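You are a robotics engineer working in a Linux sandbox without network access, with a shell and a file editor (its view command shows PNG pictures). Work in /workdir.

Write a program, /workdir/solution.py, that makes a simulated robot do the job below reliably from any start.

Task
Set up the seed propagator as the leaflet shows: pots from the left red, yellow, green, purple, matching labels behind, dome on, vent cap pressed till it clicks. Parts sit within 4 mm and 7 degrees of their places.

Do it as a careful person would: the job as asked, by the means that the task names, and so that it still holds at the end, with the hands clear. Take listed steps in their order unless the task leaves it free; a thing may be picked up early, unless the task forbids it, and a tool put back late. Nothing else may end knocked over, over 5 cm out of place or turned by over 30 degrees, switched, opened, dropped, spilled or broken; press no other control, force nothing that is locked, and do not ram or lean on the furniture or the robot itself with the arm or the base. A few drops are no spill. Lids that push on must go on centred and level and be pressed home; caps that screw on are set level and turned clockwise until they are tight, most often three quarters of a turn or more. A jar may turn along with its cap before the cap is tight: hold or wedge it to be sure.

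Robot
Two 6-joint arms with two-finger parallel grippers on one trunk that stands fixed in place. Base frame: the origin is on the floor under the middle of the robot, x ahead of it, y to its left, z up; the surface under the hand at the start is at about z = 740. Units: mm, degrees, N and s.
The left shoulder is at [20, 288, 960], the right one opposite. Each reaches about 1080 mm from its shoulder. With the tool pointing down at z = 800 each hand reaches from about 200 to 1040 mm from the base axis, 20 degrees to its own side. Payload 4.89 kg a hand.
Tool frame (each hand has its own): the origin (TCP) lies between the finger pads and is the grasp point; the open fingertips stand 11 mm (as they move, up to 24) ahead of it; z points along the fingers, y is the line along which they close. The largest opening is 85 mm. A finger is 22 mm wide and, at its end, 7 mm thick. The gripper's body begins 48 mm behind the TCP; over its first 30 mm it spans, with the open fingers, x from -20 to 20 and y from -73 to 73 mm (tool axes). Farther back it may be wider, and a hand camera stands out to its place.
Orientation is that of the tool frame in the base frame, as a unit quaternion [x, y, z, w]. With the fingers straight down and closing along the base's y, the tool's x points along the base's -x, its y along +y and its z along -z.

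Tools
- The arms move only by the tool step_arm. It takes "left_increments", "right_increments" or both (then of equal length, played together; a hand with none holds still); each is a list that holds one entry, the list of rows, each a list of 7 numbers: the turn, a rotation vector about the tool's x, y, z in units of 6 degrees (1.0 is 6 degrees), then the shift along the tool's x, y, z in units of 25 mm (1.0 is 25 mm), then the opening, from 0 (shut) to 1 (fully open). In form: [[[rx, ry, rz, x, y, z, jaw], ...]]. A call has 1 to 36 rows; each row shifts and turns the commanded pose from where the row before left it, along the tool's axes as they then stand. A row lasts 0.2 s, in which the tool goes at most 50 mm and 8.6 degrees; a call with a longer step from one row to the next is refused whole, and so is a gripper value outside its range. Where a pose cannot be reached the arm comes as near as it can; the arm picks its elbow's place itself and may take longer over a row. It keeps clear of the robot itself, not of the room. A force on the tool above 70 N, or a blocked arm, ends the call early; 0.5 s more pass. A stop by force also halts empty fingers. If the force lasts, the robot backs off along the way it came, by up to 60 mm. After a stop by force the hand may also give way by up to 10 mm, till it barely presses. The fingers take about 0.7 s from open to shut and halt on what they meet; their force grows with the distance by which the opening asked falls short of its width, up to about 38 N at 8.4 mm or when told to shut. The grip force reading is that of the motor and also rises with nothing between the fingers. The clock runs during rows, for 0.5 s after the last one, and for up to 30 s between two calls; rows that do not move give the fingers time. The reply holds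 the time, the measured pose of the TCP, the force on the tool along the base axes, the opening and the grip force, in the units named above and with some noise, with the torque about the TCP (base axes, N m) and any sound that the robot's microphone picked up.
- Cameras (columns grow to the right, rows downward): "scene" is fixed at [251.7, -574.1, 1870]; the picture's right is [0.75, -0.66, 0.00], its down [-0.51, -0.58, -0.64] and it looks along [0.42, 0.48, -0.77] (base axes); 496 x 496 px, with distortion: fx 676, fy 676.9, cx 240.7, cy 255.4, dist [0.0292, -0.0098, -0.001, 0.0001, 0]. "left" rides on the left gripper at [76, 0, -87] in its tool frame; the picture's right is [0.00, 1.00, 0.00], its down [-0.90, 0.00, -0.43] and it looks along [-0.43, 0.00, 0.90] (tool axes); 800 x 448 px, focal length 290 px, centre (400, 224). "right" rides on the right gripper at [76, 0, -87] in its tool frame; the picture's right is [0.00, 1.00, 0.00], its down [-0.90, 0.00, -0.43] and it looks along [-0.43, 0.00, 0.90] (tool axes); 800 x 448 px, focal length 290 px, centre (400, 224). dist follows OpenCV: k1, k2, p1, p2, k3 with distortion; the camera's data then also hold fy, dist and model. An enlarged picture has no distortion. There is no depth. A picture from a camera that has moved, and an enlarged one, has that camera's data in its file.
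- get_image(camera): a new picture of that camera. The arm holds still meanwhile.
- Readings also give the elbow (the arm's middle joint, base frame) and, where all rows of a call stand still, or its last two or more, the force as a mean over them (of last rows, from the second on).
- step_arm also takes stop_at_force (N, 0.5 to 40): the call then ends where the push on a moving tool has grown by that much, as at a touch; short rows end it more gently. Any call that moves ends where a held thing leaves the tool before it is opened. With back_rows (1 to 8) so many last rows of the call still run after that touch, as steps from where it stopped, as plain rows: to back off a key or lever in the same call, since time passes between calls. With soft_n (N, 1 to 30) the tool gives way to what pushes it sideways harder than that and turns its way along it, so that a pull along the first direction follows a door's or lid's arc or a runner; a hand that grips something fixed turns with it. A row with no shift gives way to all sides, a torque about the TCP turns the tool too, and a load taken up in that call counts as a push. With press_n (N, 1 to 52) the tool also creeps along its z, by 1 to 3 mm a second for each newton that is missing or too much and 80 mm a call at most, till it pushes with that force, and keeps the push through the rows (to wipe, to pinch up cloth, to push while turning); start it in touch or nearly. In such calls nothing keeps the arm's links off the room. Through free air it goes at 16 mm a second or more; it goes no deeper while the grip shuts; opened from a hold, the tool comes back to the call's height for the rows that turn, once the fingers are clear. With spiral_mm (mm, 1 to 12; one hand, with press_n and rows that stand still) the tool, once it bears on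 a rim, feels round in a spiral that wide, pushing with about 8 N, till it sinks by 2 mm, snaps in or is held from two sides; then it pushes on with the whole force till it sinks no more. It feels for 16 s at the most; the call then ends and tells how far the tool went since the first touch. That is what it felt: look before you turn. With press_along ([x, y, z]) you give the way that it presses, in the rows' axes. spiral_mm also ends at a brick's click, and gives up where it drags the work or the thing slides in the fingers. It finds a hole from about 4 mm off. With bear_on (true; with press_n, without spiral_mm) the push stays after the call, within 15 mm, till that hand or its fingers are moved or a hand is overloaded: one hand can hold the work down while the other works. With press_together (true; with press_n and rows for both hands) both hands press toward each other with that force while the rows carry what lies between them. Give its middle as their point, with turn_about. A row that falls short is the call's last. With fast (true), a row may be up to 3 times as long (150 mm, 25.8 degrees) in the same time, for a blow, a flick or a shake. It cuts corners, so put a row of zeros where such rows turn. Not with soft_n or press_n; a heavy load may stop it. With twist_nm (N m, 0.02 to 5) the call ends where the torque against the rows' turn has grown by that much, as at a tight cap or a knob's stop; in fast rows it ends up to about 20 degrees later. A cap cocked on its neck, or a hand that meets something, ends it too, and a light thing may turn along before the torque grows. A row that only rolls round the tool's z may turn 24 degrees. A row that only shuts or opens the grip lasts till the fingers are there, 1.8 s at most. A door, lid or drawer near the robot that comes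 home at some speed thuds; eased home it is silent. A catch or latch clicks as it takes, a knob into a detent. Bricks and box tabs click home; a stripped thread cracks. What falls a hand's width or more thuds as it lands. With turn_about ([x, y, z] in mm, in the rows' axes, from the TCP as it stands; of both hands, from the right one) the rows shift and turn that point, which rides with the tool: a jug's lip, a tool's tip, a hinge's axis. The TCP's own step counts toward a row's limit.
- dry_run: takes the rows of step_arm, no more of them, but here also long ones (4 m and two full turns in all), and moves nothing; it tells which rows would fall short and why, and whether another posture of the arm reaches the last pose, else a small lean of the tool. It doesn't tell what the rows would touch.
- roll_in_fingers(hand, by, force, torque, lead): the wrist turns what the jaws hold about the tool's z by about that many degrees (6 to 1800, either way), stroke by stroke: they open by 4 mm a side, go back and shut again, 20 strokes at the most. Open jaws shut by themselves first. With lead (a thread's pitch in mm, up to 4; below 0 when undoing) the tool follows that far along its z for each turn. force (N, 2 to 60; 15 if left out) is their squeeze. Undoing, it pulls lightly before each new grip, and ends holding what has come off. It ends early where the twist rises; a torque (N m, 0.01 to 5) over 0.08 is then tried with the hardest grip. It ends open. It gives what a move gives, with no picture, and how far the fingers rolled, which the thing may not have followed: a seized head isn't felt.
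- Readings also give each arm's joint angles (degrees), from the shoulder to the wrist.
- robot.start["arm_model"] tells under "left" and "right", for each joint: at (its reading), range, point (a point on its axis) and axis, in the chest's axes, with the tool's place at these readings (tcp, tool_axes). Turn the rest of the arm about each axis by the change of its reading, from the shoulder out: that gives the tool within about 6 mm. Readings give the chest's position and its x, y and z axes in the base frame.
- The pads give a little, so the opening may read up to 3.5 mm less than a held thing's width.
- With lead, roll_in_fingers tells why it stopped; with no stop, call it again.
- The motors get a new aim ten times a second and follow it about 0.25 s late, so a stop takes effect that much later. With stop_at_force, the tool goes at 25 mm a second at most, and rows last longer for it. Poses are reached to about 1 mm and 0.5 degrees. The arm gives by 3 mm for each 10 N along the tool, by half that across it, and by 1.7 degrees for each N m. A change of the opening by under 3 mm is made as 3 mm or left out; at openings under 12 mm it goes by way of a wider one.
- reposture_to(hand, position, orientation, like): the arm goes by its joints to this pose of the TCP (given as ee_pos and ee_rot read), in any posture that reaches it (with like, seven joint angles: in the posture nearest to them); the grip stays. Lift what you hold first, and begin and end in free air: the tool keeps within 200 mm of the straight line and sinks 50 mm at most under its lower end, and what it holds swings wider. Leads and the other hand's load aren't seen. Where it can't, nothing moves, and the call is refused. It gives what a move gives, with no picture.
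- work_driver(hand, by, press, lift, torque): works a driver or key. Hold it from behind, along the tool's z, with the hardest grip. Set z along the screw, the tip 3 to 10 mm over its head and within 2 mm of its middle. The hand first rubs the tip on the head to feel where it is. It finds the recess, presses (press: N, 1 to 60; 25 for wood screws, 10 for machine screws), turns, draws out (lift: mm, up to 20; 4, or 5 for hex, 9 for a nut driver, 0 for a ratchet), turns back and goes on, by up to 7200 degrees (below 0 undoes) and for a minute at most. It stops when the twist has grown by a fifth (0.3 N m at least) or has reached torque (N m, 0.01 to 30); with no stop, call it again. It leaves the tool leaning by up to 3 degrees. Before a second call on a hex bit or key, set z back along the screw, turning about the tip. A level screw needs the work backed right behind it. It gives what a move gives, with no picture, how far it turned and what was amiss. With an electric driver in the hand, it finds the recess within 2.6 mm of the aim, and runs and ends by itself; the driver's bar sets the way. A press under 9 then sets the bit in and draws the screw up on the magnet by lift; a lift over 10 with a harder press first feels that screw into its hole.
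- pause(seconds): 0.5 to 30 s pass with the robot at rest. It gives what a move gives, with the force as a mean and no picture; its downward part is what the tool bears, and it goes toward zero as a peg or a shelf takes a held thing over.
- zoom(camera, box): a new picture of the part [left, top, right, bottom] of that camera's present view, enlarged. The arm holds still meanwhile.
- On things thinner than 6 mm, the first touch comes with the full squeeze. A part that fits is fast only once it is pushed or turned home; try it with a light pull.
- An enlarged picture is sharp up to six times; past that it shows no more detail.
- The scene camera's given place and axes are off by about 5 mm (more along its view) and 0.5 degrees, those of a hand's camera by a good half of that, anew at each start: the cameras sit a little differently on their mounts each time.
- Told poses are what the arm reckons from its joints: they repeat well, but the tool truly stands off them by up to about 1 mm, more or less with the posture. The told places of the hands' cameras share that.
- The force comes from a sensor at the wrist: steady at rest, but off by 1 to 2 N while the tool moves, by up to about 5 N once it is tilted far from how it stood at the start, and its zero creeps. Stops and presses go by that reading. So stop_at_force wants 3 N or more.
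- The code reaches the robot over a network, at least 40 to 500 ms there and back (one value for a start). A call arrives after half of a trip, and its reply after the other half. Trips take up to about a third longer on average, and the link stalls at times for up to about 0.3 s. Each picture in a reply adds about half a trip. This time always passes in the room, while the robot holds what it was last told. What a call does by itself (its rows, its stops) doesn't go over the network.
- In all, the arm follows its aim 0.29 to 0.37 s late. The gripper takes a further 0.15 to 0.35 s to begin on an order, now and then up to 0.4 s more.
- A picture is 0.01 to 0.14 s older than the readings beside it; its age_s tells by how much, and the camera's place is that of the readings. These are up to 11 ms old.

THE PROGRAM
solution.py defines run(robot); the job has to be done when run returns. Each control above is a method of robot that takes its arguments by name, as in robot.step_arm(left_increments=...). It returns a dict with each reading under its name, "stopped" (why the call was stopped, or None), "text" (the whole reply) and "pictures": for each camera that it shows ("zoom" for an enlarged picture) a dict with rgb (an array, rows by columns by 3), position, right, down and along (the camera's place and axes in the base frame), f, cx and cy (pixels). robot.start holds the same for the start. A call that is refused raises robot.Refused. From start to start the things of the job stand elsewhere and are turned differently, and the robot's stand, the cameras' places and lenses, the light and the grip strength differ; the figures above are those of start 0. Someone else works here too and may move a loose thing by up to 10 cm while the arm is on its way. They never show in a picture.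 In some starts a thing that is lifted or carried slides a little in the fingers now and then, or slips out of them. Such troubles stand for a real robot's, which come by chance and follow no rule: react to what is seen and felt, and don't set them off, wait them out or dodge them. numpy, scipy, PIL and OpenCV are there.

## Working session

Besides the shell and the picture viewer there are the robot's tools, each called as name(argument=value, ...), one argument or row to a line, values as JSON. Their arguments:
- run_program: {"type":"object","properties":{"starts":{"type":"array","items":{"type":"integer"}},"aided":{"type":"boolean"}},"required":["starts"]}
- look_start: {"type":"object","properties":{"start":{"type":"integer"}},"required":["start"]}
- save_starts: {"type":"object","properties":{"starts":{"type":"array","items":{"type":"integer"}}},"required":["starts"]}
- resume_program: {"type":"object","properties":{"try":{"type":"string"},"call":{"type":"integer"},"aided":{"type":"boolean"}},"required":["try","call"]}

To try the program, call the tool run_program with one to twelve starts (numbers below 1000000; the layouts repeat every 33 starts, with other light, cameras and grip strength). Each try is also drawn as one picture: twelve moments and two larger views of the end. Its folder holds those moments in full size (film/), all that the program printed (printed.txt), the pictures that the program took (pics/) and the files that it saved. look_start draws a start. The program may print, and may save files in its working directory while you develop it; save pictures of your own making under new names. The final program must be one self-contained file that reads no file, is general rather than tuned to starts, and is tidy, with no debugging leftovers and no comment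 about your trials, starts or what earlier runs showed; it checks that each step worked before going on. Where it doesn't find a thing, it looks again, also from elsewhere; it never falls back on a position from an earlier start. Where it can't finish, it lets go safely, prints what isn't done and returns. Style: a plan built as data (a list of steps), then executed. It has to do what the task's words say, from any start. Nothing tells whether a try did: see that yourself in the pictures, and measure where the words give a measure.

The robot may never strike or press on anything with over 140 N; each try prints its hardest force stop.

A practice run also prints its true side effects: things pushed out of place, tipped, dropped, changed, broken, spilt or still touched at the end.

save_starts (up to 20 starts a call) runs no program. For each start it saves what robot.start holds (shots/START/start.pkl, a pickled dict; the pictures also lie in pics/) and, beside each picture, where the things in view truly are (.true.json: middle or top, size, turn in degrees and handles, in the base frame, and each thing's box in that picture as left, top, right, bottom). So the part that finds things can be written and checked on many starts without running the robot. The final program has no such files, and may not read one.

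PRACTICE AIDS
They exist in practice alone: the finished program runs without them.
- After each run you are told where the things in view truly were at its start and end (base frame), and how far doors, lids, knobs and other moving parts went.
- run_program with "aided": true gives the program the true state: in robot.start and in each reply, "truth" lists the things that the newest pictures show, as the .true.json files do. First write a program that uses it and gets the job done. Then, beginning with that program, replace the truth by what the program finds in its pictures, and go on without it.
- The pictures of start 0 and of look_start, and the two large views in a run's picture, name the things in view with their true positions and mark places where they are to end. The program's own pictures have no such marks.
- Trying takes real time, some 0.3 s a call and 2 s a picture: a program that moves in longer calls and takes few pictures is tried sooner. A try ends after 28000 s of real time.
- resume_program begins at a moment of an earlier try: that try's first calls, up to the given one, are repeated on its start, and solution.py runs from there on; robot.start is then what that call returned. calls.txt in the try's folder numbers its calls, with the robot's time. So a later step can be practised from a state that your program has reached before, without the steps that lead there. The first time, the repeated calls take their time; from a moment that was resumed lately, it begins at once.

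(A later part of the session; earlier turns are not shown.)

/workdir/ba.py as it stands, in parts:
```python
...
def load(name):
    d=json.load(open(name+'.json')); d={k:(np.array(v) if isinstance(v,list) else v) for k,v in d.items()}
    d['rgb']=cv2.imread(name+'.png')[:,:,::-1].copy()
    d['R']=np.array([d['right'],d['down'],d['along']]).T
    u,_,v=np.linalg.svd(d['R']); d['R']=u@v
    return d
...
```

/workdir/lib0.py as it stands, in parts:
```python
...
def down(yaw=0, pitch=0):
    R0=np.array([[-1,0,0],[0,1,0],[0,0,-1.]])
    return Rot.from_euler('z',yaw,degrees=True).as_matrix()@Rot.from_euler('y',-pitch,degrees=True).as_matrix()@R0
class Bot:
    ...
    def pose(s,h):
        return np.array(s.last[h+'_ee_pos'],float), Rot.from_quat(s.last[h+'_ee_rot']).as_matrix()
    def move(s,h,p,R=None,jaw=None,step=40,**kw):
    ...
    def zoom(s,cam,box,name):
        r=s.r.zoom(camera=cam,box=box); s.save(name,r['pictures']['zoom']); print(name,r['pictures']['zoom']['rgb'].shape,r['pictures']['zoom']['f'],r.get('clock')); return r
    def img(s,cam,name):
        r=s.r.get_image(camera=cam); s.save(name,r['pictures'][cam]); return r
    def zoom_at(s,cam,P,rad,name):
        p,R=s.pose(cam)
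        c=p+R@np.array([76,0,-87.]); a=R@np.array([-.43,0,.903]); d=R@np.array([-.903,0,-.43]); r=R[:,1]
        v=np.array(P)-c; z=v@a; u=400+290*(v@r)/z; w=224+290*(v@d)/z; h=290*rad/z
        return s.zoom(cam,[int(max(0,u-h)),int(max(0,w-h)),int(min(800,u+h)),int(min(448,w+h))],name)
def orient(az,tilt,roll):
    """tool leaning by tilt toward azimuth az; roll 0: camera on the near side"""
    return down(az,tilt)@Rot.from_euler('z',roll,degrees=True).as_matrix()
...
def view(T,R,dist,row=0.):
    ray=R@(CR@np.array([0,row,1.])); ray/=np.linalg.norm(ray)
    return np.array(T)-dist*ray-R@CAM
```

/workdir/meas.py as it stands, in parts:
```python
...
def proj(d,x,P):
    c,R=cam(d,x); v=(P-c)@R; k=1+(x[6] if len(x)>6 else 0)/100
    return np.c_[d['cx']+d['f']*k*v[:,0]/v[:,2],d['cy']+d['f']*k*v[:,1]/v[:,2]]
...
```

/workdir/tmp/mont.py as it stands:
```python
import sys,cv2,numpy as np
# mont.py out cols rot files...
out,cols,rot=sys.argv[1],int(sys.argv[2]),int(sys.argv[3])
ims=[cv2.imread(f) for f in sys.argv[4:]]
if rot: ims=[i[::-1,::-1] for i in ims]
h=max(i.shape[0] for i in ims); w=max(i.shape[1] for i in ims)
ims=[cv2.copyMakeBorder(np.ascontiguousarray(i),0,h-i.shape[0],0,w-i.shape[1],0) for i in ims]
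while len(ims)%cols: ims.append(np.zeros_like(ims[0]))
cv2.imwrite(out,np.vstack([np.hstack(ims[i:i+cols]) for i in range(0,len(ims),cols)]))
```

View /workdir/tmp/a.png

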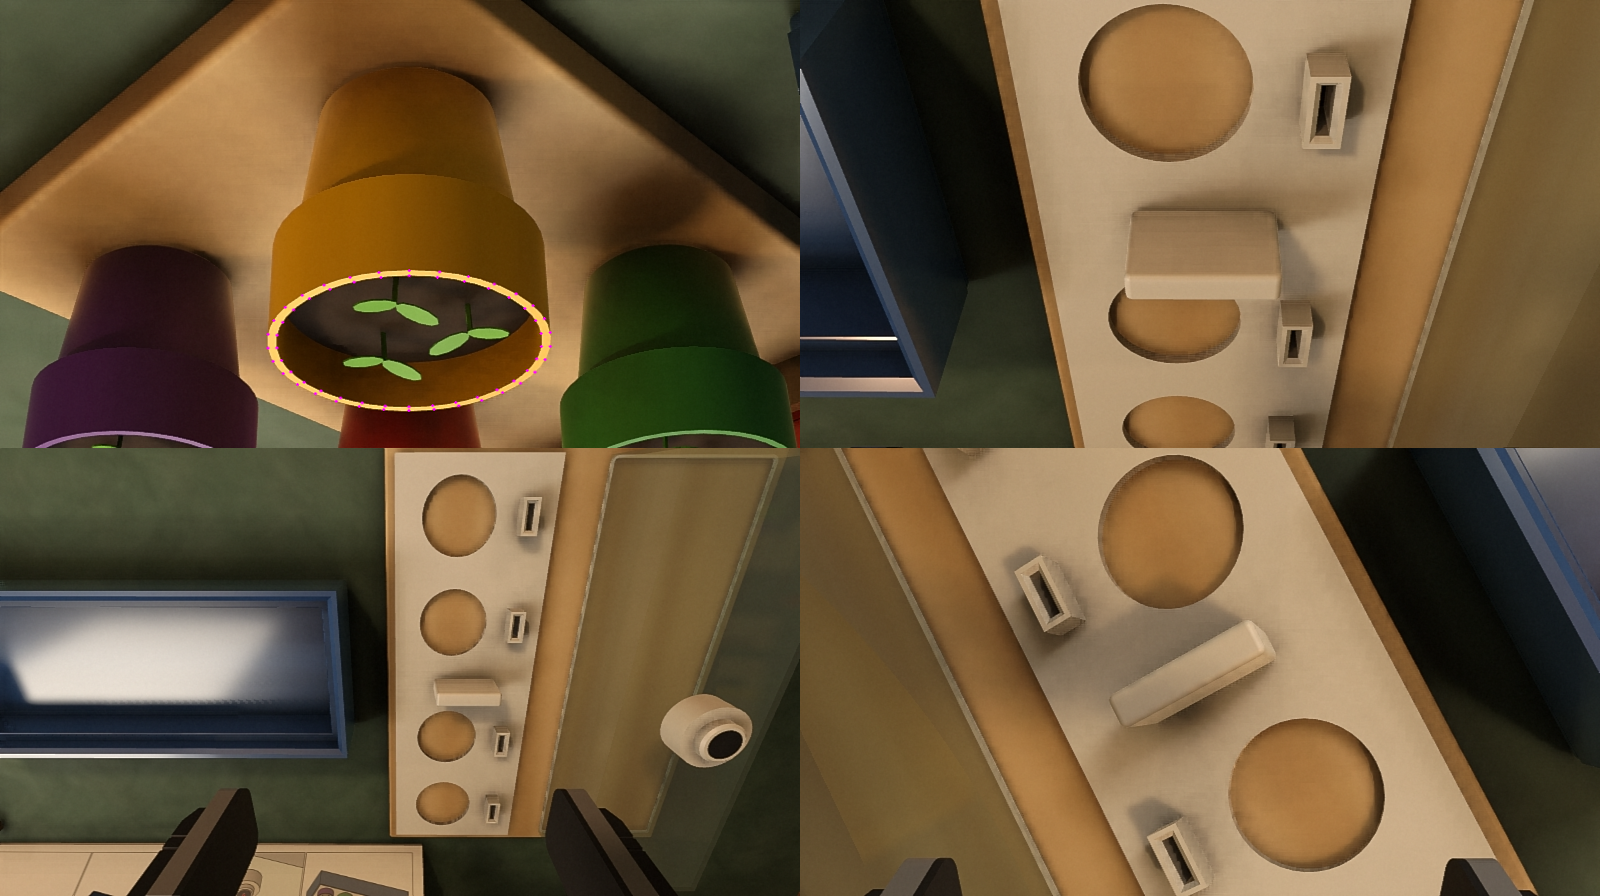

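```bash
cd /workdir; python3 - <<'E'
import cv2,numpy as np,json
ims=[]
for i in range(33):
    im=cv2.imread(f'shots/{i}/pics/000_right.png')
    T=[t for t in json.load(open(f'shots/{i}/pics/000_right.true.json'))['things'] if 'seedling pot' in t['name'] and 'box' in t]
    b=np.mean([t['box'] for t in T],0); cx=int((b[0]+b[2])/2)+30; cy=int((b[1]+b[3])/2)+20
    p=cv2.copyMakeBorder(im,200,200,200,200,0)[cy+200-90:cy+200+90,cx+200-130:cx+200+130]
    p=p.copy(); cv2.putText(p,str(i),(3,15),0,.5,(255,255,255),1); ims.append(p)
ims+= [np.zeros_like(ims[0])]*3
cv2.imwrite('tmp/a.png',np.vstack([np.hstack(ims[i:i+6]) for i in range(0,36,6)]))
E
```

```text
(no output)
```

View /workdir/tmp/a.png

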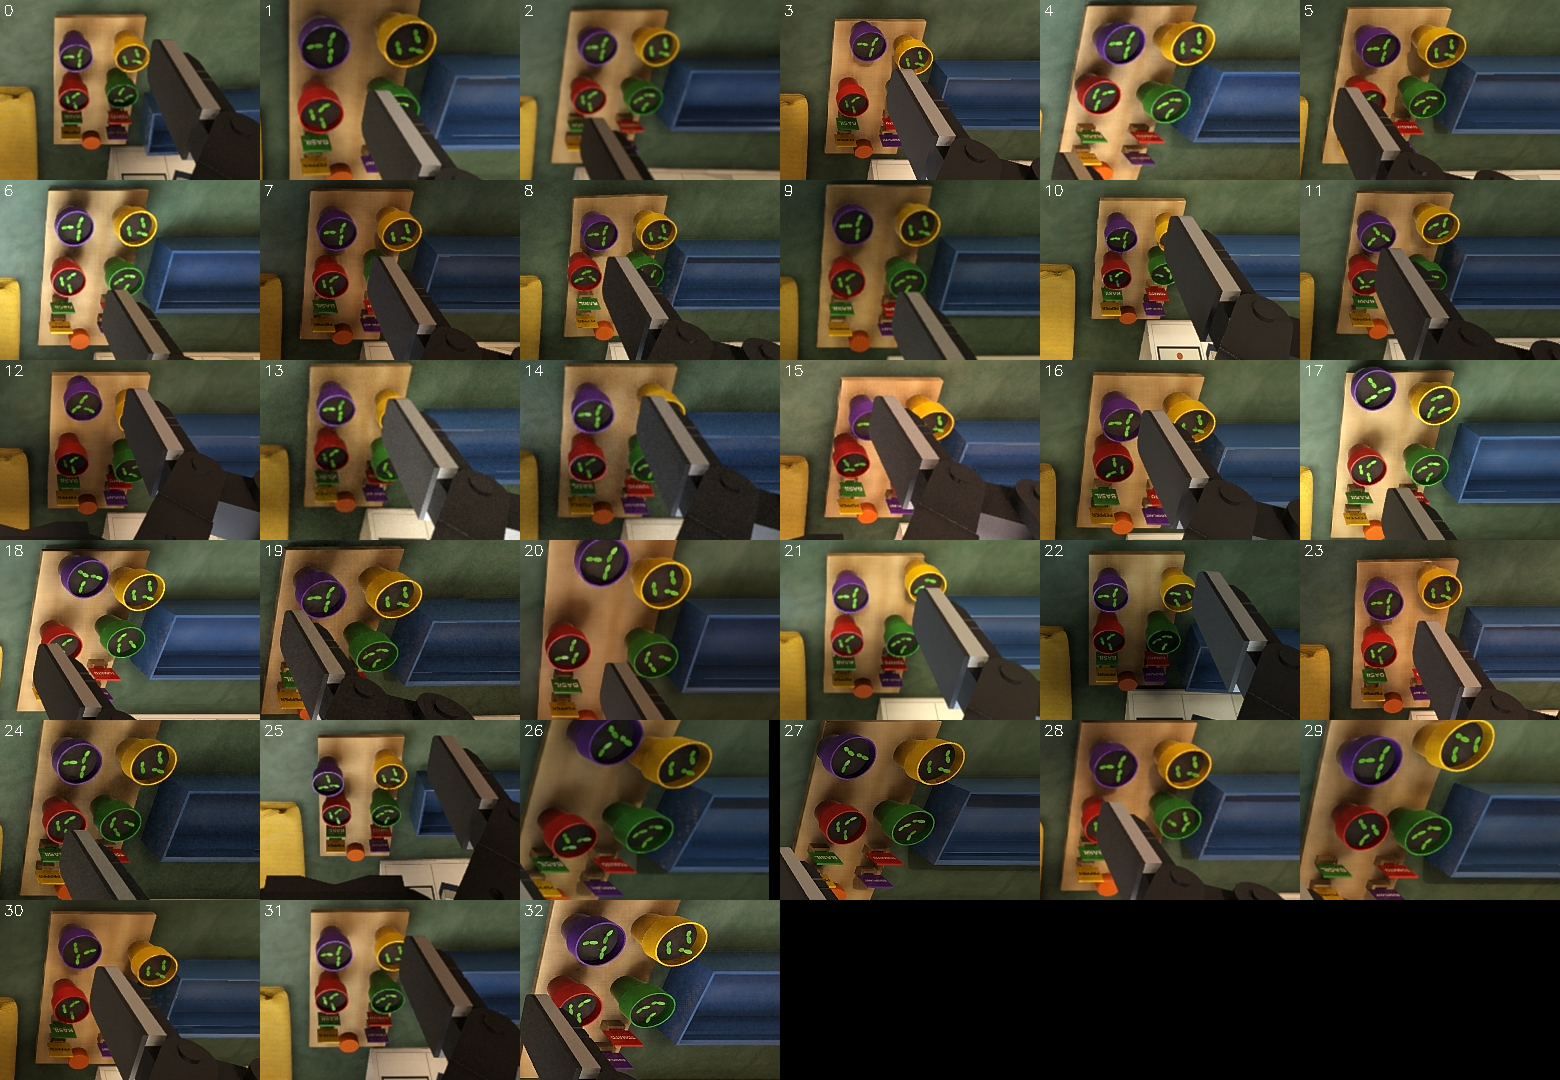

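```bash
cd /workdir; cat lib0.py > solution.py; cat >> solution.py <<'E'
def run(robot):
    b=Bot(robot)
    T={t['name']:np.array(t['centre']) for t in robot.start['truth']}
    b.move('right',[500,-420,1050],down())
    b.move('left',[776,420,1100],down()); b.zoom('left',[160,0,640,269],'ovL')
    b.move('left',[776,150,1100],down()); b.zoom('left',[160,0,640,269],'ovM')
    c=T['clear dome']
    b.move('left',[c[0],c[1],930],down()); b.zoom('left',[80,0,720,358],'dome')
    b.move('left',[600,420,1050],down())
    b.move('right',[776,-150,1100],down()); b.zoom('right',[160,0,640,269],'ovR')
    c=T['red seedling pot']
    P=[880,c[1]+43,770]
    b.move('right',view(P,down(10,10),280,-.1),down(10,10)); b.zoom_at('right',P,130,'lab')
    if abs(robot.start['left_ee_pos'][0]-552.4)<.2:
        for i in range(4): b.move('right',[700,-200,900],down(20,20))
        for i in range(3): b.last=robot.step_arm(right_increments=[[[0,0,0,0,0,0,1]]]); print(b.pose('right')[0])
        for i in range(3): b.last=robot.step_arm(right_increments=[[[0,0,0,0,.02,0,1]]]); print(b.pose('right')[0])
        b.move('right',[600,-230,1000],down(90))
        b.move('left',[600,0,960],orient(-90,64.6,0)); b.move('left',[600,-20,1030],orient(-90,64.6,0))
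        for j in (1,.7,.5,.2,0):
            b.last=robot.step_arm(right_increments=[[[0,0,0,0,0,0,j]]]); print(j,b.last['right_width'],b.last['right_gripper_force'],b.pose('right')[0],b.last['right_ee_rot'])
            b.zoom_at('left',[600,-230,1035],75,f'fing{j}'); b.img('right',f'own{j}')
E
```

```text
(no output)
```

run_program(
  starts=[31,0,2,7,14,15,17,22,23,25],
  aided=true,
)

```text
start 31: the program ran to its end; ended at 45 s after 40 calls; force stops 0; side effects: none; picture: runs/005_start31/film.png
truly, at the start (base frame, mm): stoneware trough middle [802.0, 140.0, 766.0], turned -90.0 degrees; pot plate middle [817.0, 376.0, 769.0], turned 0.0 degrees; clear dome middle [817.0, 504.0, 798.0], turned 0.0 degrees; red seedling pot middle [792.0, -163.0, 778.0], turned -90.0 degrees; tomato label middle [857.0, -77.0, 773.0], turned -90.0 degrees; yellow seedling pot middle [705.0, -77.0, 778.0], turned -90.0 degrees; pepper label middle [899.0, -163.0, 773.0], turned -90.0 degrees; green seedling pot middle [792.0, -77.0, 778.0], turned -90.0 degrees; basil label middle [857.0, -163.0, 773.0], turned -90.0 degrees; purple seedling pot middle [705.0, -163.0, 778.0], turned -90.0 degrees; eggplant label middle [899.0, -77.0, 773.0], turned -90.0 degrees; vent cap middle [945.0, -120.0, 760.0], turned -90.0 degrees; seedling board middle [817.0, -120.0, 753.0], turned -90.0 degrees
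truly, at the end (base frame, mm): stoneware trough middle [802.0, 140.0, 766.0], turned -90.0 degrees; pot plate middle [817.0, 376.0, 769.0], turned 0.0 degrees; clear dome middle [817.0, 504.0, 798.0], turned 0.0 degrees; red seedling pot middle [792.0, -163.0, 778.0], turned -90.0 degrees; tomato label middle [857.0, -77.0, 773.0], turned -90.0 degrees; yellow seedling pot middle [705.0, -77.0, 778.0], turned -90.0 degrees; pepper label middle [899.0, -163.0, 773.0], turned -90.0 degrees; green seedling pot middle [792.0, -77.0, 778.0], turned -90.0 degrees; basil label middle [857.0, -163.0, 773.0], turned -90.0 degrees; purple seedling pot middle [705.0, -163.0, 778.0], turned -90.0 degrees; eggplant label middle [899.0, -77.0, 773.0], turned -90.0 degrees; vent cap middle [945.0, -120.0, 760.0], turned -90.0 degrees; seedling board middle [817.0, -120.0, 753.0], turned -90.0 degrees
right -> [ 500. -420. 1050.] got [ 499.8 -420.  1049.7] ang err 0.34 None [] 2.0
left -> [ 776.  420. 1100.] got [ 776.8  419.9 1100.5] ang err 0.16 None [] 4.4
ovL (448, 800, 3) 483.2 None
left -> [ 776.  150. 1100.] got [ 775.8  149.7 1099. ] ang err 0.11 None [] 6.8
ovM (448, 800, 3) 483.2 None
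left -> [817. 504. 930.] got [817.6 504.1 930.5] ang err 0.23 None [] 9.9
dome (448, 800, 3) 362.7 None
left -> [ 600.  420. 1050.] got [ 599.4  419.1 1048.3] ang err 0.41 None [] 12.3
right -> [ 776. -150. 1100.] got [ 775.1 -148.9 1099.3] ang err 0.38 None [] 15.3
ovR (448, 800, 3) 483.2 None
right -> [ 831.9 -128.5  940.7] got [ 832.3 -129.1  941.6] ang err 0.16 None [] 17.3
lab (448, 800, 3) 481.4 None
right -> [ 700. -200.  900.] got [ 700.4 -200.1  898.9] ang err 0.54 None [] 19.2
right -> [ 700. -200.  900.] got [ 700.3 -200.   900.1] ang err 0.12 None [] 20.2
right -> [ 700. -200.  900.] got [ 699.6 -199.9  900. ] ang err 0.12 None [] 21.2
right -> [ 700. -200.  900.] got [ 700.2 -200.1  900.1] ang err 0.12 None [] 22.2
[ 700.2 -200.1  900.1]
[ 700.2 -200.1  900.1]
[ 700.2 -200.1  900.1]
[ 700.2 -200.1  900.1]
[ 699.3 -199.7  900.1]
[ 699.9 -198.6  900.1]
right -> [ 600. -230. 1000.] got [ 599.4 -230.   999.8] ang err 0.28 None [] 31.1
left -> [600.   0. 960.] got [ 5.997e+02 -6.000e-01  9.611e+02] ang err 0.11 None [] 34.7
left -> [ 600.  -20. 1030.] got [ 599.5  -19.8 1029.3] ang err 0.12 None [] 35.9
1 85.1 0.1 [ 599.7 -230.3 1000. ] [-0.705, 0.709, 0.001, 0.001]
fing1 (448, 800, 3) 955.7 None
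0.7 59.1 0.0 [ 599.7 -230.3 1000. ] [-0.705, 0.709, 0.001, 0.001]
fing0.7 (448, 800, 3) 955.7 None
0.5 41.9 0.1 [ 599.7 -230.3 1000. ] [-0.705, 0.709, 0.001, 0.001]
fing0.5 (448, 800, 3) 955.7 None
0.2 17.2 0.1 [ 599.7 -230.3 1000. ] [-0.705, 0.709, 0.001, 0.001]
fing0.2 (448, 800, 3) 955.7 None
0 0.0 16.3 [ 599.7 -230.3 1000. ] [-0.705, 0.709, 0.001, 0.001]
fing0 (448, 800, 3) 955.7 None

start 0: the program ran to its end; ended at 22 s after 12 calls; force stops 0; side effects: none; picture: runs/005_start0/film.png
truly, at the start (base frame, mm): stoneware trough middle [886.0, 82.0, 766.0], turned -87.0 degrees; pot plate middle [817.0, 326.0, 769.0], turned 0.0 degrees; clear dome middle [817.0, 454.0, 798.0], turned 0.0 degrees; red seedling pot middle [792.0, -213.0, 778.0], turned -90.0 degrees; tomato label middle [857.0, -127.0, 773.0], turned -90.0 degrees; yellow seedling pot middle [705.0, -127.0, 778.0], turned -90.0 degrees; pepper label middle [899.0, -213.0, 773.0], turned -90.0 degrees; green seedling pot middle [783.0, -134.0, 778.0], turned 88.0 degrees; basil label middle [857.0, -213.0, 773.0], turned -90.0 degrees; purple seedling pot middle [705.0, -213.0, 778.0], turned -90.0 degrees; eggplant label middle [899.0, -127.0, 773.0], turned -90.0 degrees; vent cap middle [945.0, -170.0, 760.0], turned -90.0 degrees
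truly, at the end (base frame, mm): stoneware trough middle [886.0, 82.0, 766.0], turned -87.0 degrees; pot plate middle [817.0, 326.0, 769.0], turned 0.0 degrees; clear dome middle [817.0, 454.0, 798.0], turned 0.0 degrees; red seedling pot middle [792.0, -213.0, 778.0], turned -90.0 degrees; tomato label middle [857.0, -127.0, 773.0], turned -90.0 degrees; yellow seedling pot middle [705.0, -127.0, 778.0], turned -90.0 degrees; pepper label middle [899.0, -213.0, 773.0], turned -90.0 degrees; green seedling pot middle [783.0, -134.0, 778.0], turned 88.0 degrees; basil label middle [857.0, -213.0, 773.0], turned -90.0 degrees; purple seedling pot middle [705.0, -213.0, 778.0], turned -90.0 degrees; eggplant label middle [899.0, -127.0, 773.0], turned -90.0 degrees; vent cap middle [945.0, -170.0, 760.0], turned -90.0 degrees; seedling board middle [817.0, -170.0, 753.0], turned -90.0 degrees; yellow t-shirt middle [987.0, -385.0, 746.0], its own corners (two of the hem, then the upper outer ends) [[821.0, -509.0, 742.0], [1153.0, -509.0, 742.0], [1055.0, -406.0, 745.0], [918.0, -401.0, 745.0]], the middle of its top edge [987.0, -485.0, 746.0], 51% lying open; dome board middle [817.0, 390.0, 746.0], turned -90.0 degrees; propagator leaflet middle [1084.0, 89.0, 873.0], turned -90.0 degrees
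right -> [ 500. -420. 1050.] got [ 499.5 -419.4 1050. ] ang err 0.26 None [] 1.9
left -> [ 776.  420. 1100.] got [ 775.6  420.2 1099.8] ang err 0.11 None [] 5.0
ovL (448, 800, 3) 483.2 None
left -> [ 776.  150. 1100.] got [ 776.7  149.4 1100.3] ang err 0.11 None [] 8.0
ovM (448, 800, 3) 483.2 None
left -> [817. 454. 930.] got [817.  453.4 929.8] ang err 0.11 None [] 11.3
dome (448, 800, 3) 362.7 None
left -> [ 600.  420. 1050.] got [ 599.9  420.4 1049.6] ang err 0.23 None [] 14.2
right -> [ 776. -150. 1100.] got [ 775.5 -151.8 1100.8] ang err 0.11 None [] 18.1
ovR (448, 800, 3) 483.2 None
right -> [ 831.9 -178.5  940.7] got [ 832.5 -177.8  941.4] ang err 0.23 None [] 21.5
lab (448, 800, 3) 481.4 None

start 2: the program ran to its end; ended at 20 s after 12 calls; force stops 0; side effects: none; picture: runs/005_start2/film.png
truly, at the start (base frame, mm): stoneware trough middle [802.0, 240.0, 766.0], turned -90.0 degrees; pot plate middle [817.0, 476.0, 769.0], turned 0.0 degrees; clear dome middle [797.0, 669.0, 798.0], turned -29.0 degrees; red seedling pot middle [792.0, -63.0, 778.0], turned -90.0 degrees; tomato label middle [857.0, 23.0, 773.0], turned -90.0 degrees; yellow seedling pot middle [705.0, 23.0, 778.0], turned -90.0 degrees; pepper label middle [899.0, -63.0, 773.0], turned -90.0 degrees; green seedling pot middle [792.0, 23.0, 778.0], turned -90.0 degrees; basil label middle [857.0, -63.0, 773.0], turned -90.0 degrees; purple seedling pot middle [705.0, -63.0, 778.0], turned -90.0 degrees; eggplant label middle [899.0, 23.0, 773.0], turned -90.0 degrees; vent cap middle [945.0, -20.0, 760.0], turned -90.0 degrees; dome board middle [817.0, 540.0, 746.0], turned -90.0 degrees; seedling board middle [817.0, -20.0, 753.0], turned -90.0 degrees
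truly, at the end (base frame, mm): stoneware trough middle [802.0, 240.0, 766.0], turned -90.0 degrees; pot plate middle [817.0, 476.0, 769.0], turned 0.0 degrees; clear dome middle [797.0, 669.0, 798.0], turned -29.0 degrees; red seedling pot middle [792.0, -63.0, 778.0], turned -90.0 degrees; tomato label middle [857.0, 23.0, 773.0], turned -90.0 degrees; yellow seedling pot middle [705.0, 23.0, 778.0], turned -90.0 degrees; pepper label middle [899.0, -63.0, 773.0], turned -90.0 degrees; green seedling pot middle [792.0, 23.0, 778.0], turned -90.0 degrees; basil label middle [857.0, -63.0, 773.0], turned -90.0 degrees; purple seedling pot middle [705.0, -63.0, 778.0], turned -90.0 degrees; eggplant label middle [899.0, 23.0, 773.0], turned -90.0 degrees; vent cap middle [945.0, -20.0, 760.0], turned -90.0 degrees; seedling board middle [817.0, -20.0, 753.0], turned -90.0 degrees; yellow t-shirt middle [987.0, -235.0, 746.0], its own corners (two of the hem, then the upper outer ends) [[821.0, -359.0, 742.0], [1153.0, -359.0, 742.0], [1055.0, -256.0, 745.0], [918.0, -251.0, 745.0]], the middle of its top edge [987.0, -335.0, 746.0], 51% lying open; propagator leaflet middle [1089.0, 168.0, 873.0], turned -91.0 degrees; dome board middle [817.0, 540.0, 746.0], turned -90.0 degrees
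right -> [ 500. -420. 1050.] got [ 499.3 -419.7 1049.9] ang err 0.26 None [] 2.2
left -> [ 776.  420. 1100.] got [ 776.1  420.2 1099.7] ang err 0.11 None [] 4.0
ovL (448, 800, 3) 483.2 None
left -> [ 776.  150. 1100.] got [ 775.7  149.3 1101. ] ang err 0.26 None [] 6.6
ovM (448, 800, 3) 483.2 None
left -> [797. 669. 930.] got [796.7 669.  926.6] ang err 0.51 None [] 10.6
dome (448, 800, 3) 362.7 None
left -> [ 600.  420. 1050.] got [ 599.3  418.5 1048.9] ang err 0.23 None [] 13.7
right -> [ 776. -150. 1100.] got [ 776.2 -150.5 1100.6] ang err 0.11 None [] 17.4
ovR (448, 800, 3) 483.2 None
right -> [831.9 -28.5 940.7] got [831.6 -28.  940.5] ang err 0.25 None [] 19.9
lab (448, 800, 3) 479.6 None

start 7: the program ran to its end; ended at 20 s after 12 calls; force stops 0; side effects: none; picture: runs/005_start7/film.png
truly, at the start (base frame, mm): stoneware trough middle [852.0, 40.0, 766.0], turned -90.0 degrees; pot plate middle [867.0, 276.0, 769.0], turned 0.0 degrees; clear dome middle [867.0, 404.0, 798.0], turned 0.0 degrees; red seedling pot middle [842.0, -263.0, 778.0], turned -90.0 degrees; tomato label middle [907.0, -177.0, 773.0], turned -90.0 degrees; yellow seedling pot middle [755.0, -177.0, 778.0], turned -90.0 degrees; pepper label middle [949.0, -263.0, 773.0], turned -90.0 degrees; green seedling pot middle [830.0, -186.0, 778.0], turned 162.0 degrees; basil label middle [907.0, -263.0, 773.0], turned -90.0 degrees; purple seedling pot middle [755.0, -263.0, 778.0], turned -90.0 degrees; eggplant label middle [949.0, -177.0, 773.0], turned -90.0 degrees; vent cap middle [995.0, -220.0, 760.0], turned -90.0 degrees; seedling board middle [867.0, -220.0, 753.0], turned -90.0 degrees
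truly, at the end (base frame, mm): stoneware trough middle [852.0, 40.0, 766.0], turned -90.0 degrees; pot plate middle [867.0, 276.0, 769.0], turned 0.0 degrees; clear dome middle [867.0, 404.0, 798.0], turned 0.0 degrees; red seedling pot middle [842.0, -263.0, 778.0], turned -90.0 degrees; tomato label middle [907.0, -177.0, 773.0], turned -90.0 degrees; yellow seedling pot middle [755.0, -177.0, 778.0], turned -90.0 degrees; pepper label middle [949.0, -263.0, 773.0], turned -90.0 degrees; green seedling pot middle [830.0, -186.0, 778.0], turned 162.0 degrees; basil label middle [907.0, -263.0, 773.0], turned -90.0 degrees; purple seedling pot middle [755.0, -263.0, 778.0], turned -90.0 degrees; eggplant label middle [949.0, -177.0, 773.0], turned -90.0 degrees; vent cap middle [995.0, -220.0, 760.0], turned -90.0 degrees; seedling board middle [867.0, -220.0, 753.0], turned -90.0 degrees; yellow t-shirt middle [1037.0, -435.0, 746.0], its own corners (two of the hem, then the upper outer ends) [[871.0, -559.0, 742.0], [1203.0, -559.0, 742.0], [1105.0, -456.0, 745.0], [968.0, -451.0, 745.0]], the middle of its top edge [1037.0, -535.0, 746.0], 51% lying open; dome board middle [867.0, 340.0, 746.0], turned -90.0 degrees; propagator leaflet middle [1132.0, 40.0, 873.0], turned -90.0 degrees
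truly, parts that move: breaker panel door turns from 0 (shut) to 100 (open) degrees: -0 at the start, -0 to -0 on the way, -0 at the end
right -> [ 500. -420. 1050.] got [ 499.4 -420.1 1049.7] ang err 0.26 None [] 1.5
left -> [ 776.  420. 1100.] got [ 776.2  419.5 1100. ] ang err 0.11 None [] 4.5
ovL (448, 800, 3) 483.2 None
left -> [ 776.  150. 1100.] got [ 775.7  150.1 1098.5] ang err 0.11 None [] 6.8
ovM (448, 800, 3) 483.2 None
left -> [867. 404. 930.] got [867.4 403.5 930.8] ang err 0.0 None [] 10.2
dome (448, 800, 3) 362.7 None
left -> [ 600.  420. 1050.] got [ 600.2  421.2 1050.3] ang err 0.0 None [] 13.6
right -> [ 776. -150. 1100.] got [ 776.1 -151.  1099.9] ang err 0.0 None [] 17.2
ovR (448, 800, 3) 483.2 None
right -> [ 831.9 -228.5  940.7] got [ 831.6 -227.7  940.8] ang err 0.4 None [] 20.1
lab (448, 800, 3) 481.4 None

start 14: the program ran to its end; ended at 18 s after 12 calls; force stops 0; side effects: none; picture: runs/005_start14/film.png
truly, at the start (base frame, mm): stoneware trough middle [802.0, 140.0, 766.0], turned -90.0 degrees; pot plate middle [736.0, 362.0, 769.0], turned -177.0 degrees; clear dome middle [817.0, 504.0, 798.0], turned 0.0 degrees; red seedling pot middle [792.0, -163.0, 778.0], turned -90.0 degrees; tomato label middle [857.0, -77.0, 773.0], turned -90.0 degrees; yellow seedling pot middle [705.0, -77.0, 778.0], turned -90.0 degrees; pepper label middle [899.0, -163.0, 773.0], turned -90.0 degrees; green seedling pot middle [792.0, -77.0, 778.0], turned -90.0 degrees; basil label middle [857.0, -163.0, 773.0], turned -90.0 degrees; purple seedling pot middle [705.0, -163.0, 778.0], turned -90.0 degrees; eggplant label middle [899.0, -77.0, 773.0], turned -90.0 degrees; vent cap middle [945.0, -120.0, 760.0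], turned -90.0 degrees; seedling board middle [817.0, -120.0, 753.0], turned -90.0 degrees
truly, at the end (base frame, mm): stoneware trough middle [802.0, 140.0, 766.0], turned -90.0 degrees; pot plate middle [736.0, 362.0, 769.0], turned -177.0 degrees; clear dome middle [817.0, 504.0, 798.0], turned 0.0 degrees; red seedling pot middle [792.0, -163.0, 778.0], turned -90.0 degrees; tomato label middle [857.0, -77.0, 773.0], turned -90.0 degrees; yellow seedling pot middle [705.0, -77.0, 778.0], turned -90.0 degrees; pepper label middle [899.0, -163.0, 773.0], turned -90.0 degrees; green seedling pot middle [792.0, -77.0, 778.0], turned -90.0 degrees; basil label middle [857.0, -163.0, 773.0], turned -90.0 degrees; purple seedling pot middle [705.0, -163.0, 778.0], turned -90.0 degrees; eggplant label middle [899.0, -77.0, 773.0], turned -90.0 degrees; vent cap middle [945.0, -120.0, 760.0], turned -90.0 degrees; seedling board middle [817.0, -120.0, 753.0], turned -90.0 degrees; yellow t-shirt middle [987.0, -335.0, 746.0], its own corners (two of the hem, then the upper outer ends) [[821.0, -459.0, 742.0], [1153.0, -459.0, 742.0], [1055.0, -356.0, 745.0], [918.0, -351.0, 745.0]], the middle of its top edge [987.0, -435.0, 746.0], 51% lying open; laundry lamp switch middle [590.0, 766.0, 1101.0], turned to 12.0 degrees (shut -12.0, open 12.0); dome board middle [817.0, 440.0, 746.0], turned -90.0 degrees
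truly, parts that move: laundry lamp switch turns from -12 (shut) to 12 (open) degrees: 12 at the start, 12 to 12 on the way, 12 at the end
right -> [ 500. -420. 1050.] got [ 499.5 -420.  1050.3] ang err 0.41 None [] 1.9
left -> [ 776.  420. 1100.] got [ 776.8  419.8 1099.6] ang err 0.16 None [] 4.4
ovL (448, 800, 3) 483.2 None
left -> [ 776.  150. 1100.] got [ 775.8  149.9 1099.4] ang err 0.11 None [] 6.6
ovM (448, 800, 3) 483.2 None
left -> [817. 504. 930.] got [817.3 504.6 930.5] ang err 0.23 None [] 9.4
dome (448, 800, 3) 362.7 None
left -> [ 600.  420. 1050.] got [ 599.4  418.8 1047.9] ang err 0.41 None [] 11.6
right -> [ 776. -150. 1100.] got [ 775.9 -150.2 1100. ] ang err 0.11 None [] 15.2
ovR (448, 800, 3) 483.2 None
right -> [ 831.9 -128.5  940.7] got [ 832.6 -129.   940.9] ang err 0.29 None [] 17.9
lab (448, 800, 3) 479.6 None

start 15: the program ran to its end; ended at 20 s after 12 calls; force stops 0; side effects: none; picture: runs/005_start15/film.png
truly, at the start (base frame, mm): stoneware trough middle [802.0, 240.0, 766.0], turned -90.0 degrees; pot plate middle [817.0, 476.0, 769.0], turned 0.0 degrees; clear dome middle [817.0, 604.0, 798.0], turned 0.0 degrees; red seedling pot middle [778.0, -79.0, 778.0], turned -10.0 degrees; tomato label middle [857.0, 23.0, 773.0], turned -90.0 degrees; yellow seedling pot middle [705.0, 23.0, 778.0], turned -90.0 degrees; pepper label middle [899.0, -63.0, 773.0], turned -90.0 degrees; green seedling pot middle [792.0, 23.0, 778.0], turned -90.0 degrees; basil label middle [857.0, -63.0, 773.0], turned -90.0 degrees; purple seedling pot middle [705.0, -63.0, 778.0], turned -90.0 degrees; eggplant label middle [899.0, 23.0, 773.0], turned -90.0 degrees; vent cap middle [945.0, -20.0, 760.0], turned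 -90.0 degrees; dome board middle [817.0, 540.0, 746.0], turned -90.0 degrees; seedling board middle [817.0, -20.0, 753.0], turned -90.0 degrees
truly, at the end (base frame, mm): stoneware trough middle [802.0, 240.0, 766.0], turned -90.0 degrees; pot plate middle [817.0, 476.0, 769.0], turned 0.0 degrees; clear dome middle [817.0, 604.0, 798.0], turned 0.0 degrees; red seedling pot middle [778.0, -79.0, 778.0], turned -10.0 degrees; tomato label middle [857.0, 23.0, 773.0], turned -90.0 degrees; yellow seedling pot middle [705.0, 23.0, 778.0], turned -90.0 degrees; pepper label middle [899.0, -63.0, 773.0], turned -90.0 degrees; green seedling pot middle [792.0, 23.0, 778.0], turned -90.0 degrees; basil label middle [857.0, -63.0, 773.0], turned -90.0 degrees; purple seedling pot middle [705.0, -63.0, 778.0], turned -90.0 degrees; eggplant label middle [899.0, 23.0, 773.0], turned -90.0 degrees; vent cap middle [945.0, -20.0, 760.0], turned -90.0 degrees; seedling board middle [817.0, -20.0, 753.0], turned -90.0 degrees; yellow t-shirt middle [987.0, -235.0, 746.0], its own corners (two of the hem, then the upper outer ends) [[821.0, -359.0, 742.0], [1153.0, -359.0, 742.0], [1055.0, -256.0, 745.0], [918.0, -251.0, 745.0]], the middle of its top edge [987.0, -335.0, 746.0], 51% lying open; dome board middle [817.0, 540.0, 746.0], turned -90.0 degrees; propagator leaflet middle [1097.0, 271.0, 873.0], turned -90.0 degrees
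truly, parts that move: laundry lamp switch turns from -12 (shut) to 12 (open) degrees: 12 at the start, 12 to 12 on the way, 12 at the end
right -> [ 500. -420. 1050.] got [ 499.7 -420.  1050.2] ang err 0.26 None [] 1.9
left -> [ 776.  420. 1100.] got [ 776.   419.9 1100.6] ang err 0.16 None [] 4.1
ovL (448, 800, 3) 483.2 None
left -> [ 776.  150. 1100.] got [ 776.2  151.  1098.9] ang err 0.11 None [] 7.3
ovM (448, 800, 3) 483.2 None
left -> [817. 604. 930.] got [816.3 602.1 930.3] ang err 0.16 None [] 11.7
dome (448, 800, 3) 362.7 None
left -> [ 600.  420. 1050.] got [ 600.9  421.  1051. ] ang err 0.34 None [] 15.2
right -> [ 776. -150. 1100.] got [ 775.5 -149.5 1100.4] ang err 0.11 None [] 17.9
ovR (448, 800, 3) 483.2 None
right -> [831.9 -44.5 940.7] got [832.8 -44.8 942. ] ang err 0.31 None [] 19.9
lab (448, 800, 3) 483.2 None

start 17: the program ran to its end; ended at 18 s after 12 calls; force stops 0; side effects: none; picture: runs/005_start17/film.png
truly, at the start (base frame, mm): stoneware trough middle [802.0, 140.0, 766.0], turned -90.0 degrees; pot plate middle [817.0, 376.0, 769.0], turned 0.0 degrees; clear dome middle [816.0, 575.0, 797.0], turned -165.0 degrees; red seedling pot middle [792.0, -163.0, 778.0], turned -90.0 degrees; tomato label middle [857.0, -77.0, 773.0], turned -90.0 degrees; yellow seedling pot middle [696.0, -87.0, 778.0], turned -179.0 degrees; pepper label middle [899.0, -163.0, 773.0], turned -90.0 degrees; green seedling pot middle [792.0, -77.0, 778.0], turned -90.0 degrees; basil label middle [857.0, -163.0, 773.0], turned -90.0 degrees; purple seedling pot middle [676.0, -170.0, 778.0], turned -144.0 degrees; eggplant label middle [899.0, -77.0, 773.0], turned -90.0 degrees; vent cap middle [945.0, -120.0, 760.0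], turned -90.0 degrees; seedling board middle [817.0, -120.0, 753.0], turned -90.0 degrees
truly, at the end (base frame, mm): stoneware trough middle [802.0, 140.0, 766.0], turned -90.0 degrees; pot plate middle [817.0, 376.0, 769.0], turned 0.0 degrees; clear dome middle [816.0, 575.0, 797.0], turned -165.0 degrees; red seedling pot middle [792.0, -163.0, 778.0], turned -90.0 degrees; tomato label middle [857.0, -77.0, 773.0], turned -90.0 degrees; yellow seedling pot middle [696.0, -87.0, 778.0], turned -179.0 degrees; pepper label middle [899.0, -163.0, 773.0], turned -90.0 degrees; green seedling pot middle [792.0, -77.0, 778.0], turned -90.0 degrees; basil label middle [857.0, -163.0, 773.0], turned -90.0 degrees; purple seedling pot middle [676.0, -170.0, 778.0], turned -144.0 degrees; eggplant label middle [899.0, -77.0, 773.0], turned -90.0 degrees; vent cap middle [945.0, -120.0, 760.0], turned -90.0 degrees; seedling board middle [817.0, -120.0, 753.0], turned -90.0 degrees; yellow t-shirt middle [987.0, -335.0, 746.0], its own corners (two of the hem, then the upper outer ends) [[821.0, -459.0, 742.0], [1153.0, -459.0, 742.0], [1055.0, -356.0, 745.0], [918.0, -351.0, 745.0]], the middle of its top edge [987.0, -435.0, 746.0], 51% lying open; dome board middle [817.0, 440.0, 746.0], turned -90.0 degrees; propagator leaflet middle [1089.0, 147.0, 873.0], turned -90.0 degrees
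right -> [ 500. -420. 1050.] got [ 499.8 -419.9 1050.2] ang err 0.26 None [] 1.7
left -> [ 776.  420. 1100.] got [ 776.1  420.2 1100.5] ang err 0.16 None [] 4.1
ovL (448, 800, 3) 483.2 None
left -> [ 776.  150. 1100.] got [ 775.8  149.6 1099.5] ang err 0.23 None [] 6.6
ovM (448, 800, 3) 483.2 None
left -> [816. 575. 930.] got [817.6 574.8 929.7] ang err 0.11 None [] 10.0
dome (448, 800, 3) 362.7 None
left -> [ 600.  420. 1050.] got [ 599.4  419.2 1048.5] ang err 0.16 None [] 12.6
right -> [ 776. -150. 1100.] got [ 775.3 -150.  1100.7] ang err 0.23 None [] 15.5
ovR (448, 800, 3) 483.2 None
right -> [ 831.9 -128.5  940.7] got [ 833.3 -128.7  941.9] ang err 0.42 None [] 17.5
lab (448, 800, 3) 479.6 None

start 22: the program ran to its end; ended at 17 s after 12 calls; force stops 0; side effects: none; picture: runs/005_start22/film.png
truly, at the start (base frame, mm): stoneware trough middle [883.0, 86.0, 766.0], turned 86.0 degrees; pot plate middle [817.0, 326.0, 769.0], turned 0.0 degrees; clear dome middle [817.0, 454.0, 798.0], turned 0.0 degrees; red seedling pot middle [792.0, -213.0, 778.0], turned -90.0 degrees; tomato label middle [857.0, -127.0, 773.0], turned -90.0 degrees; yellow seedling pot middle [704.0, -112.0, 778.0], turned 99.0 degrees; pepper label middle [899.0, -213.0, 773.0], turned -90.0 degrees; green seedling pot middle [792.0, -127.0, 778.0], turned -90.0 degrees; basil label middle [857.0, -213.0, 773.0], turned -90.0 degrees; purple seedling pot middle [705.0, -213.0, 778.0], turned -90.0 degrees; eggplant label middle [899.0, -127.0, 773.0], turned -90.0 degrees; vent cap middle [945.0, -170.0, 760.0], turned -90.0 degrees; seedling board middle [817.0, -170.0, 753.0], turned -90.0 degrees; dome board middle [817.0, 390.0, 746.0], turned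 -90.0 degrees
truly, at the end (base frame, mm): stoneware trough middle [883.0, 86.0, 766.0], turned 86.0 degrees; pot plate middle [817.0, 326.0, 769.0], turned 0.0 degrees; clear dome middle [817.0, 454.0, 798.0], turned 0.0 degrees; red seedling pot middle [792.0, -213.0, 778.0], turned -90.0 degrees; tomato label middle [857.0, -127.0, 773.0], turned -90.0 degrees; yellow seedling pot middle [704.0, -112.0, 778.0], turned 99.0 degrees; pepper label middle [899.0, -213.0, 773.0], turned -90.0 degrees; green seedling pot middle [792.0, -127.0, 778.0], turned -90.0 degrees; basil label middle [857.0, -213.0, 773.0], turned -90.0 degrees; purple seedling pot middle [705.0, -213.0, 778.0], turned -90.0 degrees; eggplant label middle [899.0, -127.0, 773.0], turned -90.0 degrees; vent cap middle [945.0, -170.0, 760.0], turned -90.0 degrees; seedling board middle [817.0, -170.0, 753.0], turned -90.0 degrees; yellow t-shirt middle [987.0, -385.0, 746.0], its own corners (two of the hem, then the upper outer ends) [[821.0, -509.0, 742.0], [1153.0, -509.0, 742.0], [1055.0, -406.0, 745.0], [918.0, -401.0, 745.0]], the middle of its top edge [987.0, -485.0, 746.0], 51% lying open; propagator leaflet middle [1090.0, 45.0, 873.0], turned -90.0 degrees; dome board middle [817.0, 390.0, 746.0], turned -90.0 degrees
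right -> [ 500. -420. 1050.] got [ 499.7 -420.  1050.1] ang err 0.34 None [] 1.7
left -> [ 776.  420. 1100.] got [ 775.9  420.6 1100.4] ang err 0.11 None [] 4.3
ovL (448, 800, 3) 483.2 None
left -> [ 776.  150. 1100.] got [ 776.3  149.1 1099.2] ang err 0.11 None [] 6.5
ovM (448, 800, 3) 483.2 None
left -> [817. 454. 930.] got [816.7 454.5 929.8] ang err 0.16 None [] 9.2
dome (448, 800, 3) 362.7 None
left -> [ 600.  420. 1050.] got [ 598.9  419.7 1049.7] ang err 0.41 None [] 11.4
right -> [ 776. -150. 1100.] got [ 777.8 -152.1 1101.3] ang err 0.36 None [] 15.1
ovR (448, 800, 3) 483.2 None
right -> [ 831.9 -178.5  940.7] got [ 831.9 -178.5  940.5] ang err 0.2 None [] 17.0
lab (448, 800, 3) 481.4 None

start 23: the program ran to its end; ended at 17 s after 12 calls; force stops 0; side effects: none; picture: runs/005_start23/film.png
truly, at the start (base frame, mm): stoneware trough middle [802.0, 90.0, 766.0], turned -90.0 degrees; pot plate middle [759.0, 316.0, 769.0], turned -4.0 degrees; clear dome middle [811.0, 513.0, 798.0], turned -16.0 degrees; red seedling pot middle [790.0, -211.0, 778.0], turned -89.0 degrees; tomato label middle [854.0, -124.0, 773.0], turned -89.0 degrees; yellow seedling pot middle [684.0, -138.0, 778.0], turned -96.0 degrees; pepper label middle [897.0, -209.0, 773.0], turned -89.0 degrees; green seedling pot middle [789.0, -125.0, 778.0], turned -89.0 degrees; basil label middle [855.0, -210.0, 773.0], turned -89.0 degrees; purple seedling pot middle [703.0, -213.0, 778.0], turned -89.0 degrees; eggplant label middle [896.0, -123.0, 773.0], turned -89.0 degrees; vent cap middle [942.0, -165.0, 760.0], turned -89.0 degrees; dome board middle [817.0, 390.0, 746.0], turned -90.0 degrees; seedling board middle [814.0, -168.0, 753.0],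 turned -89.0 degrees
truly, at the end (base frame, mm): stoneware trough middle [802.0, 90.0, 766.0], turned -90.0 degrees; pot plate middle [759.0, 316.0, 769.0], turned -4.0 degrees; clear dome middle [811.0, 513.0, 798.0], turned -16.0 degrees; red seedling pot middle [790.0, -211.0, 778.0], turned -89.0 degrees; tomato label middle [854.0, -124.0, 773.0], turned -89.0 degrees; yellow seedling pot middle [684.0, -138.0, 778.0], turned -96.0 degrees; pepper label middle [897.0, -209.0, 773.0], turned -89.0 degrees; green seedling pot middle [789.0, -125.0, 778.0], turned -89.0 degrees; basil label middle [855.0, -210.0, 773.0], turned -89.0 degrees; purple seedling pot middle [703.0, -213.0, 778.0], turned -89.0 degrees; eggplant label middle [896.0, -123.0, 773.0], turned -89.0 degrees; vent cap middle [942.0, -165.0, 760.0], turned -89.0 degrees; seedling board middle [814.0, -168.0, 753.0], turned -89.0 degrees; yellow t-shirt middle [987.0, -385.0, 746.0], its own corners (two of the hem, then the upper outer ends) [[821.0, -509.0, 742.0], [1153.0, -509.0, 742.0], [1055.0, -406.0, 745.0], [918.0, -401.0, 745.0]], the middle of its top edge [987.0, -485.0, 746.0], 51% lying open; dome board middle [817.0, 390.0, 746.0], turned -90.0 degrees; propagator leaflet middle [1082.0, 90.0, 873.0], turned -90.0 degrees
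right -> [ 500. -420. 1050.] got [ 499.7 -420.  1049.3] ang err 0.26 None [] 1.6
left -> [ 776.  420. 1100.] got [ 776.   420.6 1100.3] ang err 0.11 None [] 4.0
ovL (448, 800, 3) 483.2 None
left -> [ 776.  150. 1100.] got [ 775.5  149.1 1098.9] ang err 0.34 None [] 6.3
ovM (448, 800, 3) 483.2 None
left -> [811. 513. 930.] got [810.9 512.9 929.4] ang err 0.16 None [] 9.6
dome (448, 800, 3) 362.7 None
left -> [ 600.  420. 1050.] got [ 600.1  420.2 1048.7] ang err 0.16 None [] 11.9
right -> [ 776. -150. 1100.] got [ 776. -150. 1101.] ang err 0.26 None [] 14.9
ovR (448, 800, 3) 483.2 None
right -> [ 831.9 -176.5  940.7] got [ 832.7 -176.2  941.1] ang err 0.31 None [] 16.9
lab (448, 800, 3) 479.6 None

start 25: the program ran to its end; ended at 18 s after 12 calls; force stops 0; side effects: none; picture: runs/005_start25/film.png
truly, at the start (base frame, mm): stoneware trough middle [852.0, 90.0, 766.0], turned -90.0 degrees; pot plate middle [867.0, 326.0, 769.0], turned 0.0 degrees; clear dome middle [867.0, 454.0, 798.0], turned 0.0 degrees; red seedling pot middle [842.0, -213.0, 778.0], turned -90.0 degrees; tomato label middle [907.0, -127.0, 773.0], turned -90.0 degrees; yellow seedling pot middle [755.0, -127.0, 778.0], turned -90.0 degrees; pepper label middle [949.0, -213.0, 773.0], turned -90.0 degrees; green seedling pot middle [842.0, -127.0, 778.0], turned -90.0 degrees; basil label middle [907.0, -213.0, 773.0], turned -90.0 degrees; purple seedling pot middle [770.0, -228.0, 778.0], turned -170.0 degrees; eggplant label middle [949.0, -127.0, 773.0], turned -90.0 degrees; vent cap middle [995.0, -170.0, 760.0], turned -90.0 degrees; dome board middle [867.0, 390.0, 746.0], turned -90.0 degrees
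truly, at the end (base frame, mm): stoneware trough middle [852.0, 90.0, 766.0], turned -90.0 degrees; pot plate middle [867.0, 326.0, 769.0], turned 0.0 degrees; clear dome middle [867.0, 454.0, 798.0], turned 0.0 degrees; red seedling pot middle [842.0, -213.0, 778.0], turned -90.0 degrees; tomato label middle [907.0, -127.0, 773.0], turned -90.0 degrees; yellow seedling pot middle [755.0, -127.0, 778.0], turned -90.0 degrees; pepper label middle [949.0, -213.0, 773.0], turned -90.0 degrees; green seedling pot middle [842.0, -127.0, 778.0], turned -90.0 degrees; basil label middle [907.0, -213.0, 773.0], turned -90.0 degrees; purple seedling pot middle [770.0, -228.0, 778.0], turned -170.0 degrees; eggplant label middle [949.0, -127.0, 773.0], turned -90.0 degrees; vent cap middle [995.0, -170.0, 760.0], turned -90.0 degrees; seedling board middle [867.0, -170.0, 753.0], turned -90.0 degrees; yellow t-shirt middle [1037.0, -385.0, 746.0], its own corners (two of the hem, then the upper outer ends) [[871.0, -509.0, 742.0], [1203.0, -509.0, 742.0], [1105.0, -406.0, 745.0], [968.0, -401.0, 745.0]], the middle of its top edge [1037.0, -485.0, 746.0], 51% lying open; dome board middle [867.0, 390.0, 746.0], turned -90.0 degrees; propagator leaflet middle [1139.0, 103.0, 873.0], turned -88.0 degrees
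right -> [ 500. -420. 1050.] got [ 499.4 -420.3 1050. ] ang err 0.26 None [] 1.8
left -> [ 776.  420. 1100.] got [ 776.4  419.6 1100.2] ang err 0.16 None [] 4.2
ovL (448, 800, 3) 483.2 None
left -> [ 776.  150. 1100.] got [ 775.   150.3 1098. ] ang err 0.26 None [] 6.6
ovM (448, 800, 3) 483.2 None
left -> [867. 454. 930.] got [867.6 453.4 931. ] ang err 0.16 None [] 9.4
dome (448, 800, 3) 362.7 None
left -> [ 600.  420. 1050.] got [ 599.1  419.8 1048.3] ang err 0.46 None [] 12.1
right -> [ 776. -150. 1100.] got [ 777.  -150.5 1100.4] ang err 0.11 None [] 15.8
ovR (448, 800, 3) 483.2 None
right -> [ 831.9 -178.5  940.7] got [ 831.6 -179.6  940.1] ang err 0.4 None [] 17.8
lab (448, 800, 3) 479.6 None
```

```bash
cd /workdir; R=runs/005_start31; python3 tmp/mont.py tmp/a.png 2 1 $R/fing1.png $R/fing0.5.png $R/own1.png $R/own0.5.png; python3 tmp/mont.py tmp/b.png 2 1 runs/005_start23/{ovL,dome}.png runs/005_start22/{ovR,lab}.png runs/005_start17/{ovL,dome}.png
python3 - <<'E'
from meas import *
x=np.array([-0.41,-2.48,7.39,-0.08,-0.13,0.05])
for n in ['1','0.7','0.5','0.2','0']:
    d=load(f'runs/005_start31/fing{n}')
    # rectify onto plane y=-219 (near side of pads)
    X,Z=np.meshgrid(np.arange(-80,80,.4),np.arange(110,-30,-.4))
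    uv=proj(d,x,np.c_[599.7+X.ravel(),np.full(X.size,-219.),1000+Z.ravel()]).astype(np.float32)-.5
    im=cv2.remap(d['rgb'][:,:,::-1],uv[:,0].reshape(X.shape),uv[:,1].reshape(X.shape),1)
    im=(255*(im/255.)**.6).astype(np.uint8)
    for k in range(0,400,25): im[:,k]=im[:,k]//2+np.array([0,60,0],np.uint8)*(2 if k==200 else 1)
    for k in range(0,350,25): im[k]=im[k]//2+np.array([0,60,0],np.uint8)*(2 if k==275 else 1)
    cv2.imwrite(f'tmp/f{n}.png',im)
E
python3 tmp/mont.py tmp/c.png 4 0 tmp/f{1,0.7,0.5,0.2}.png
```

```text
(no output)
```

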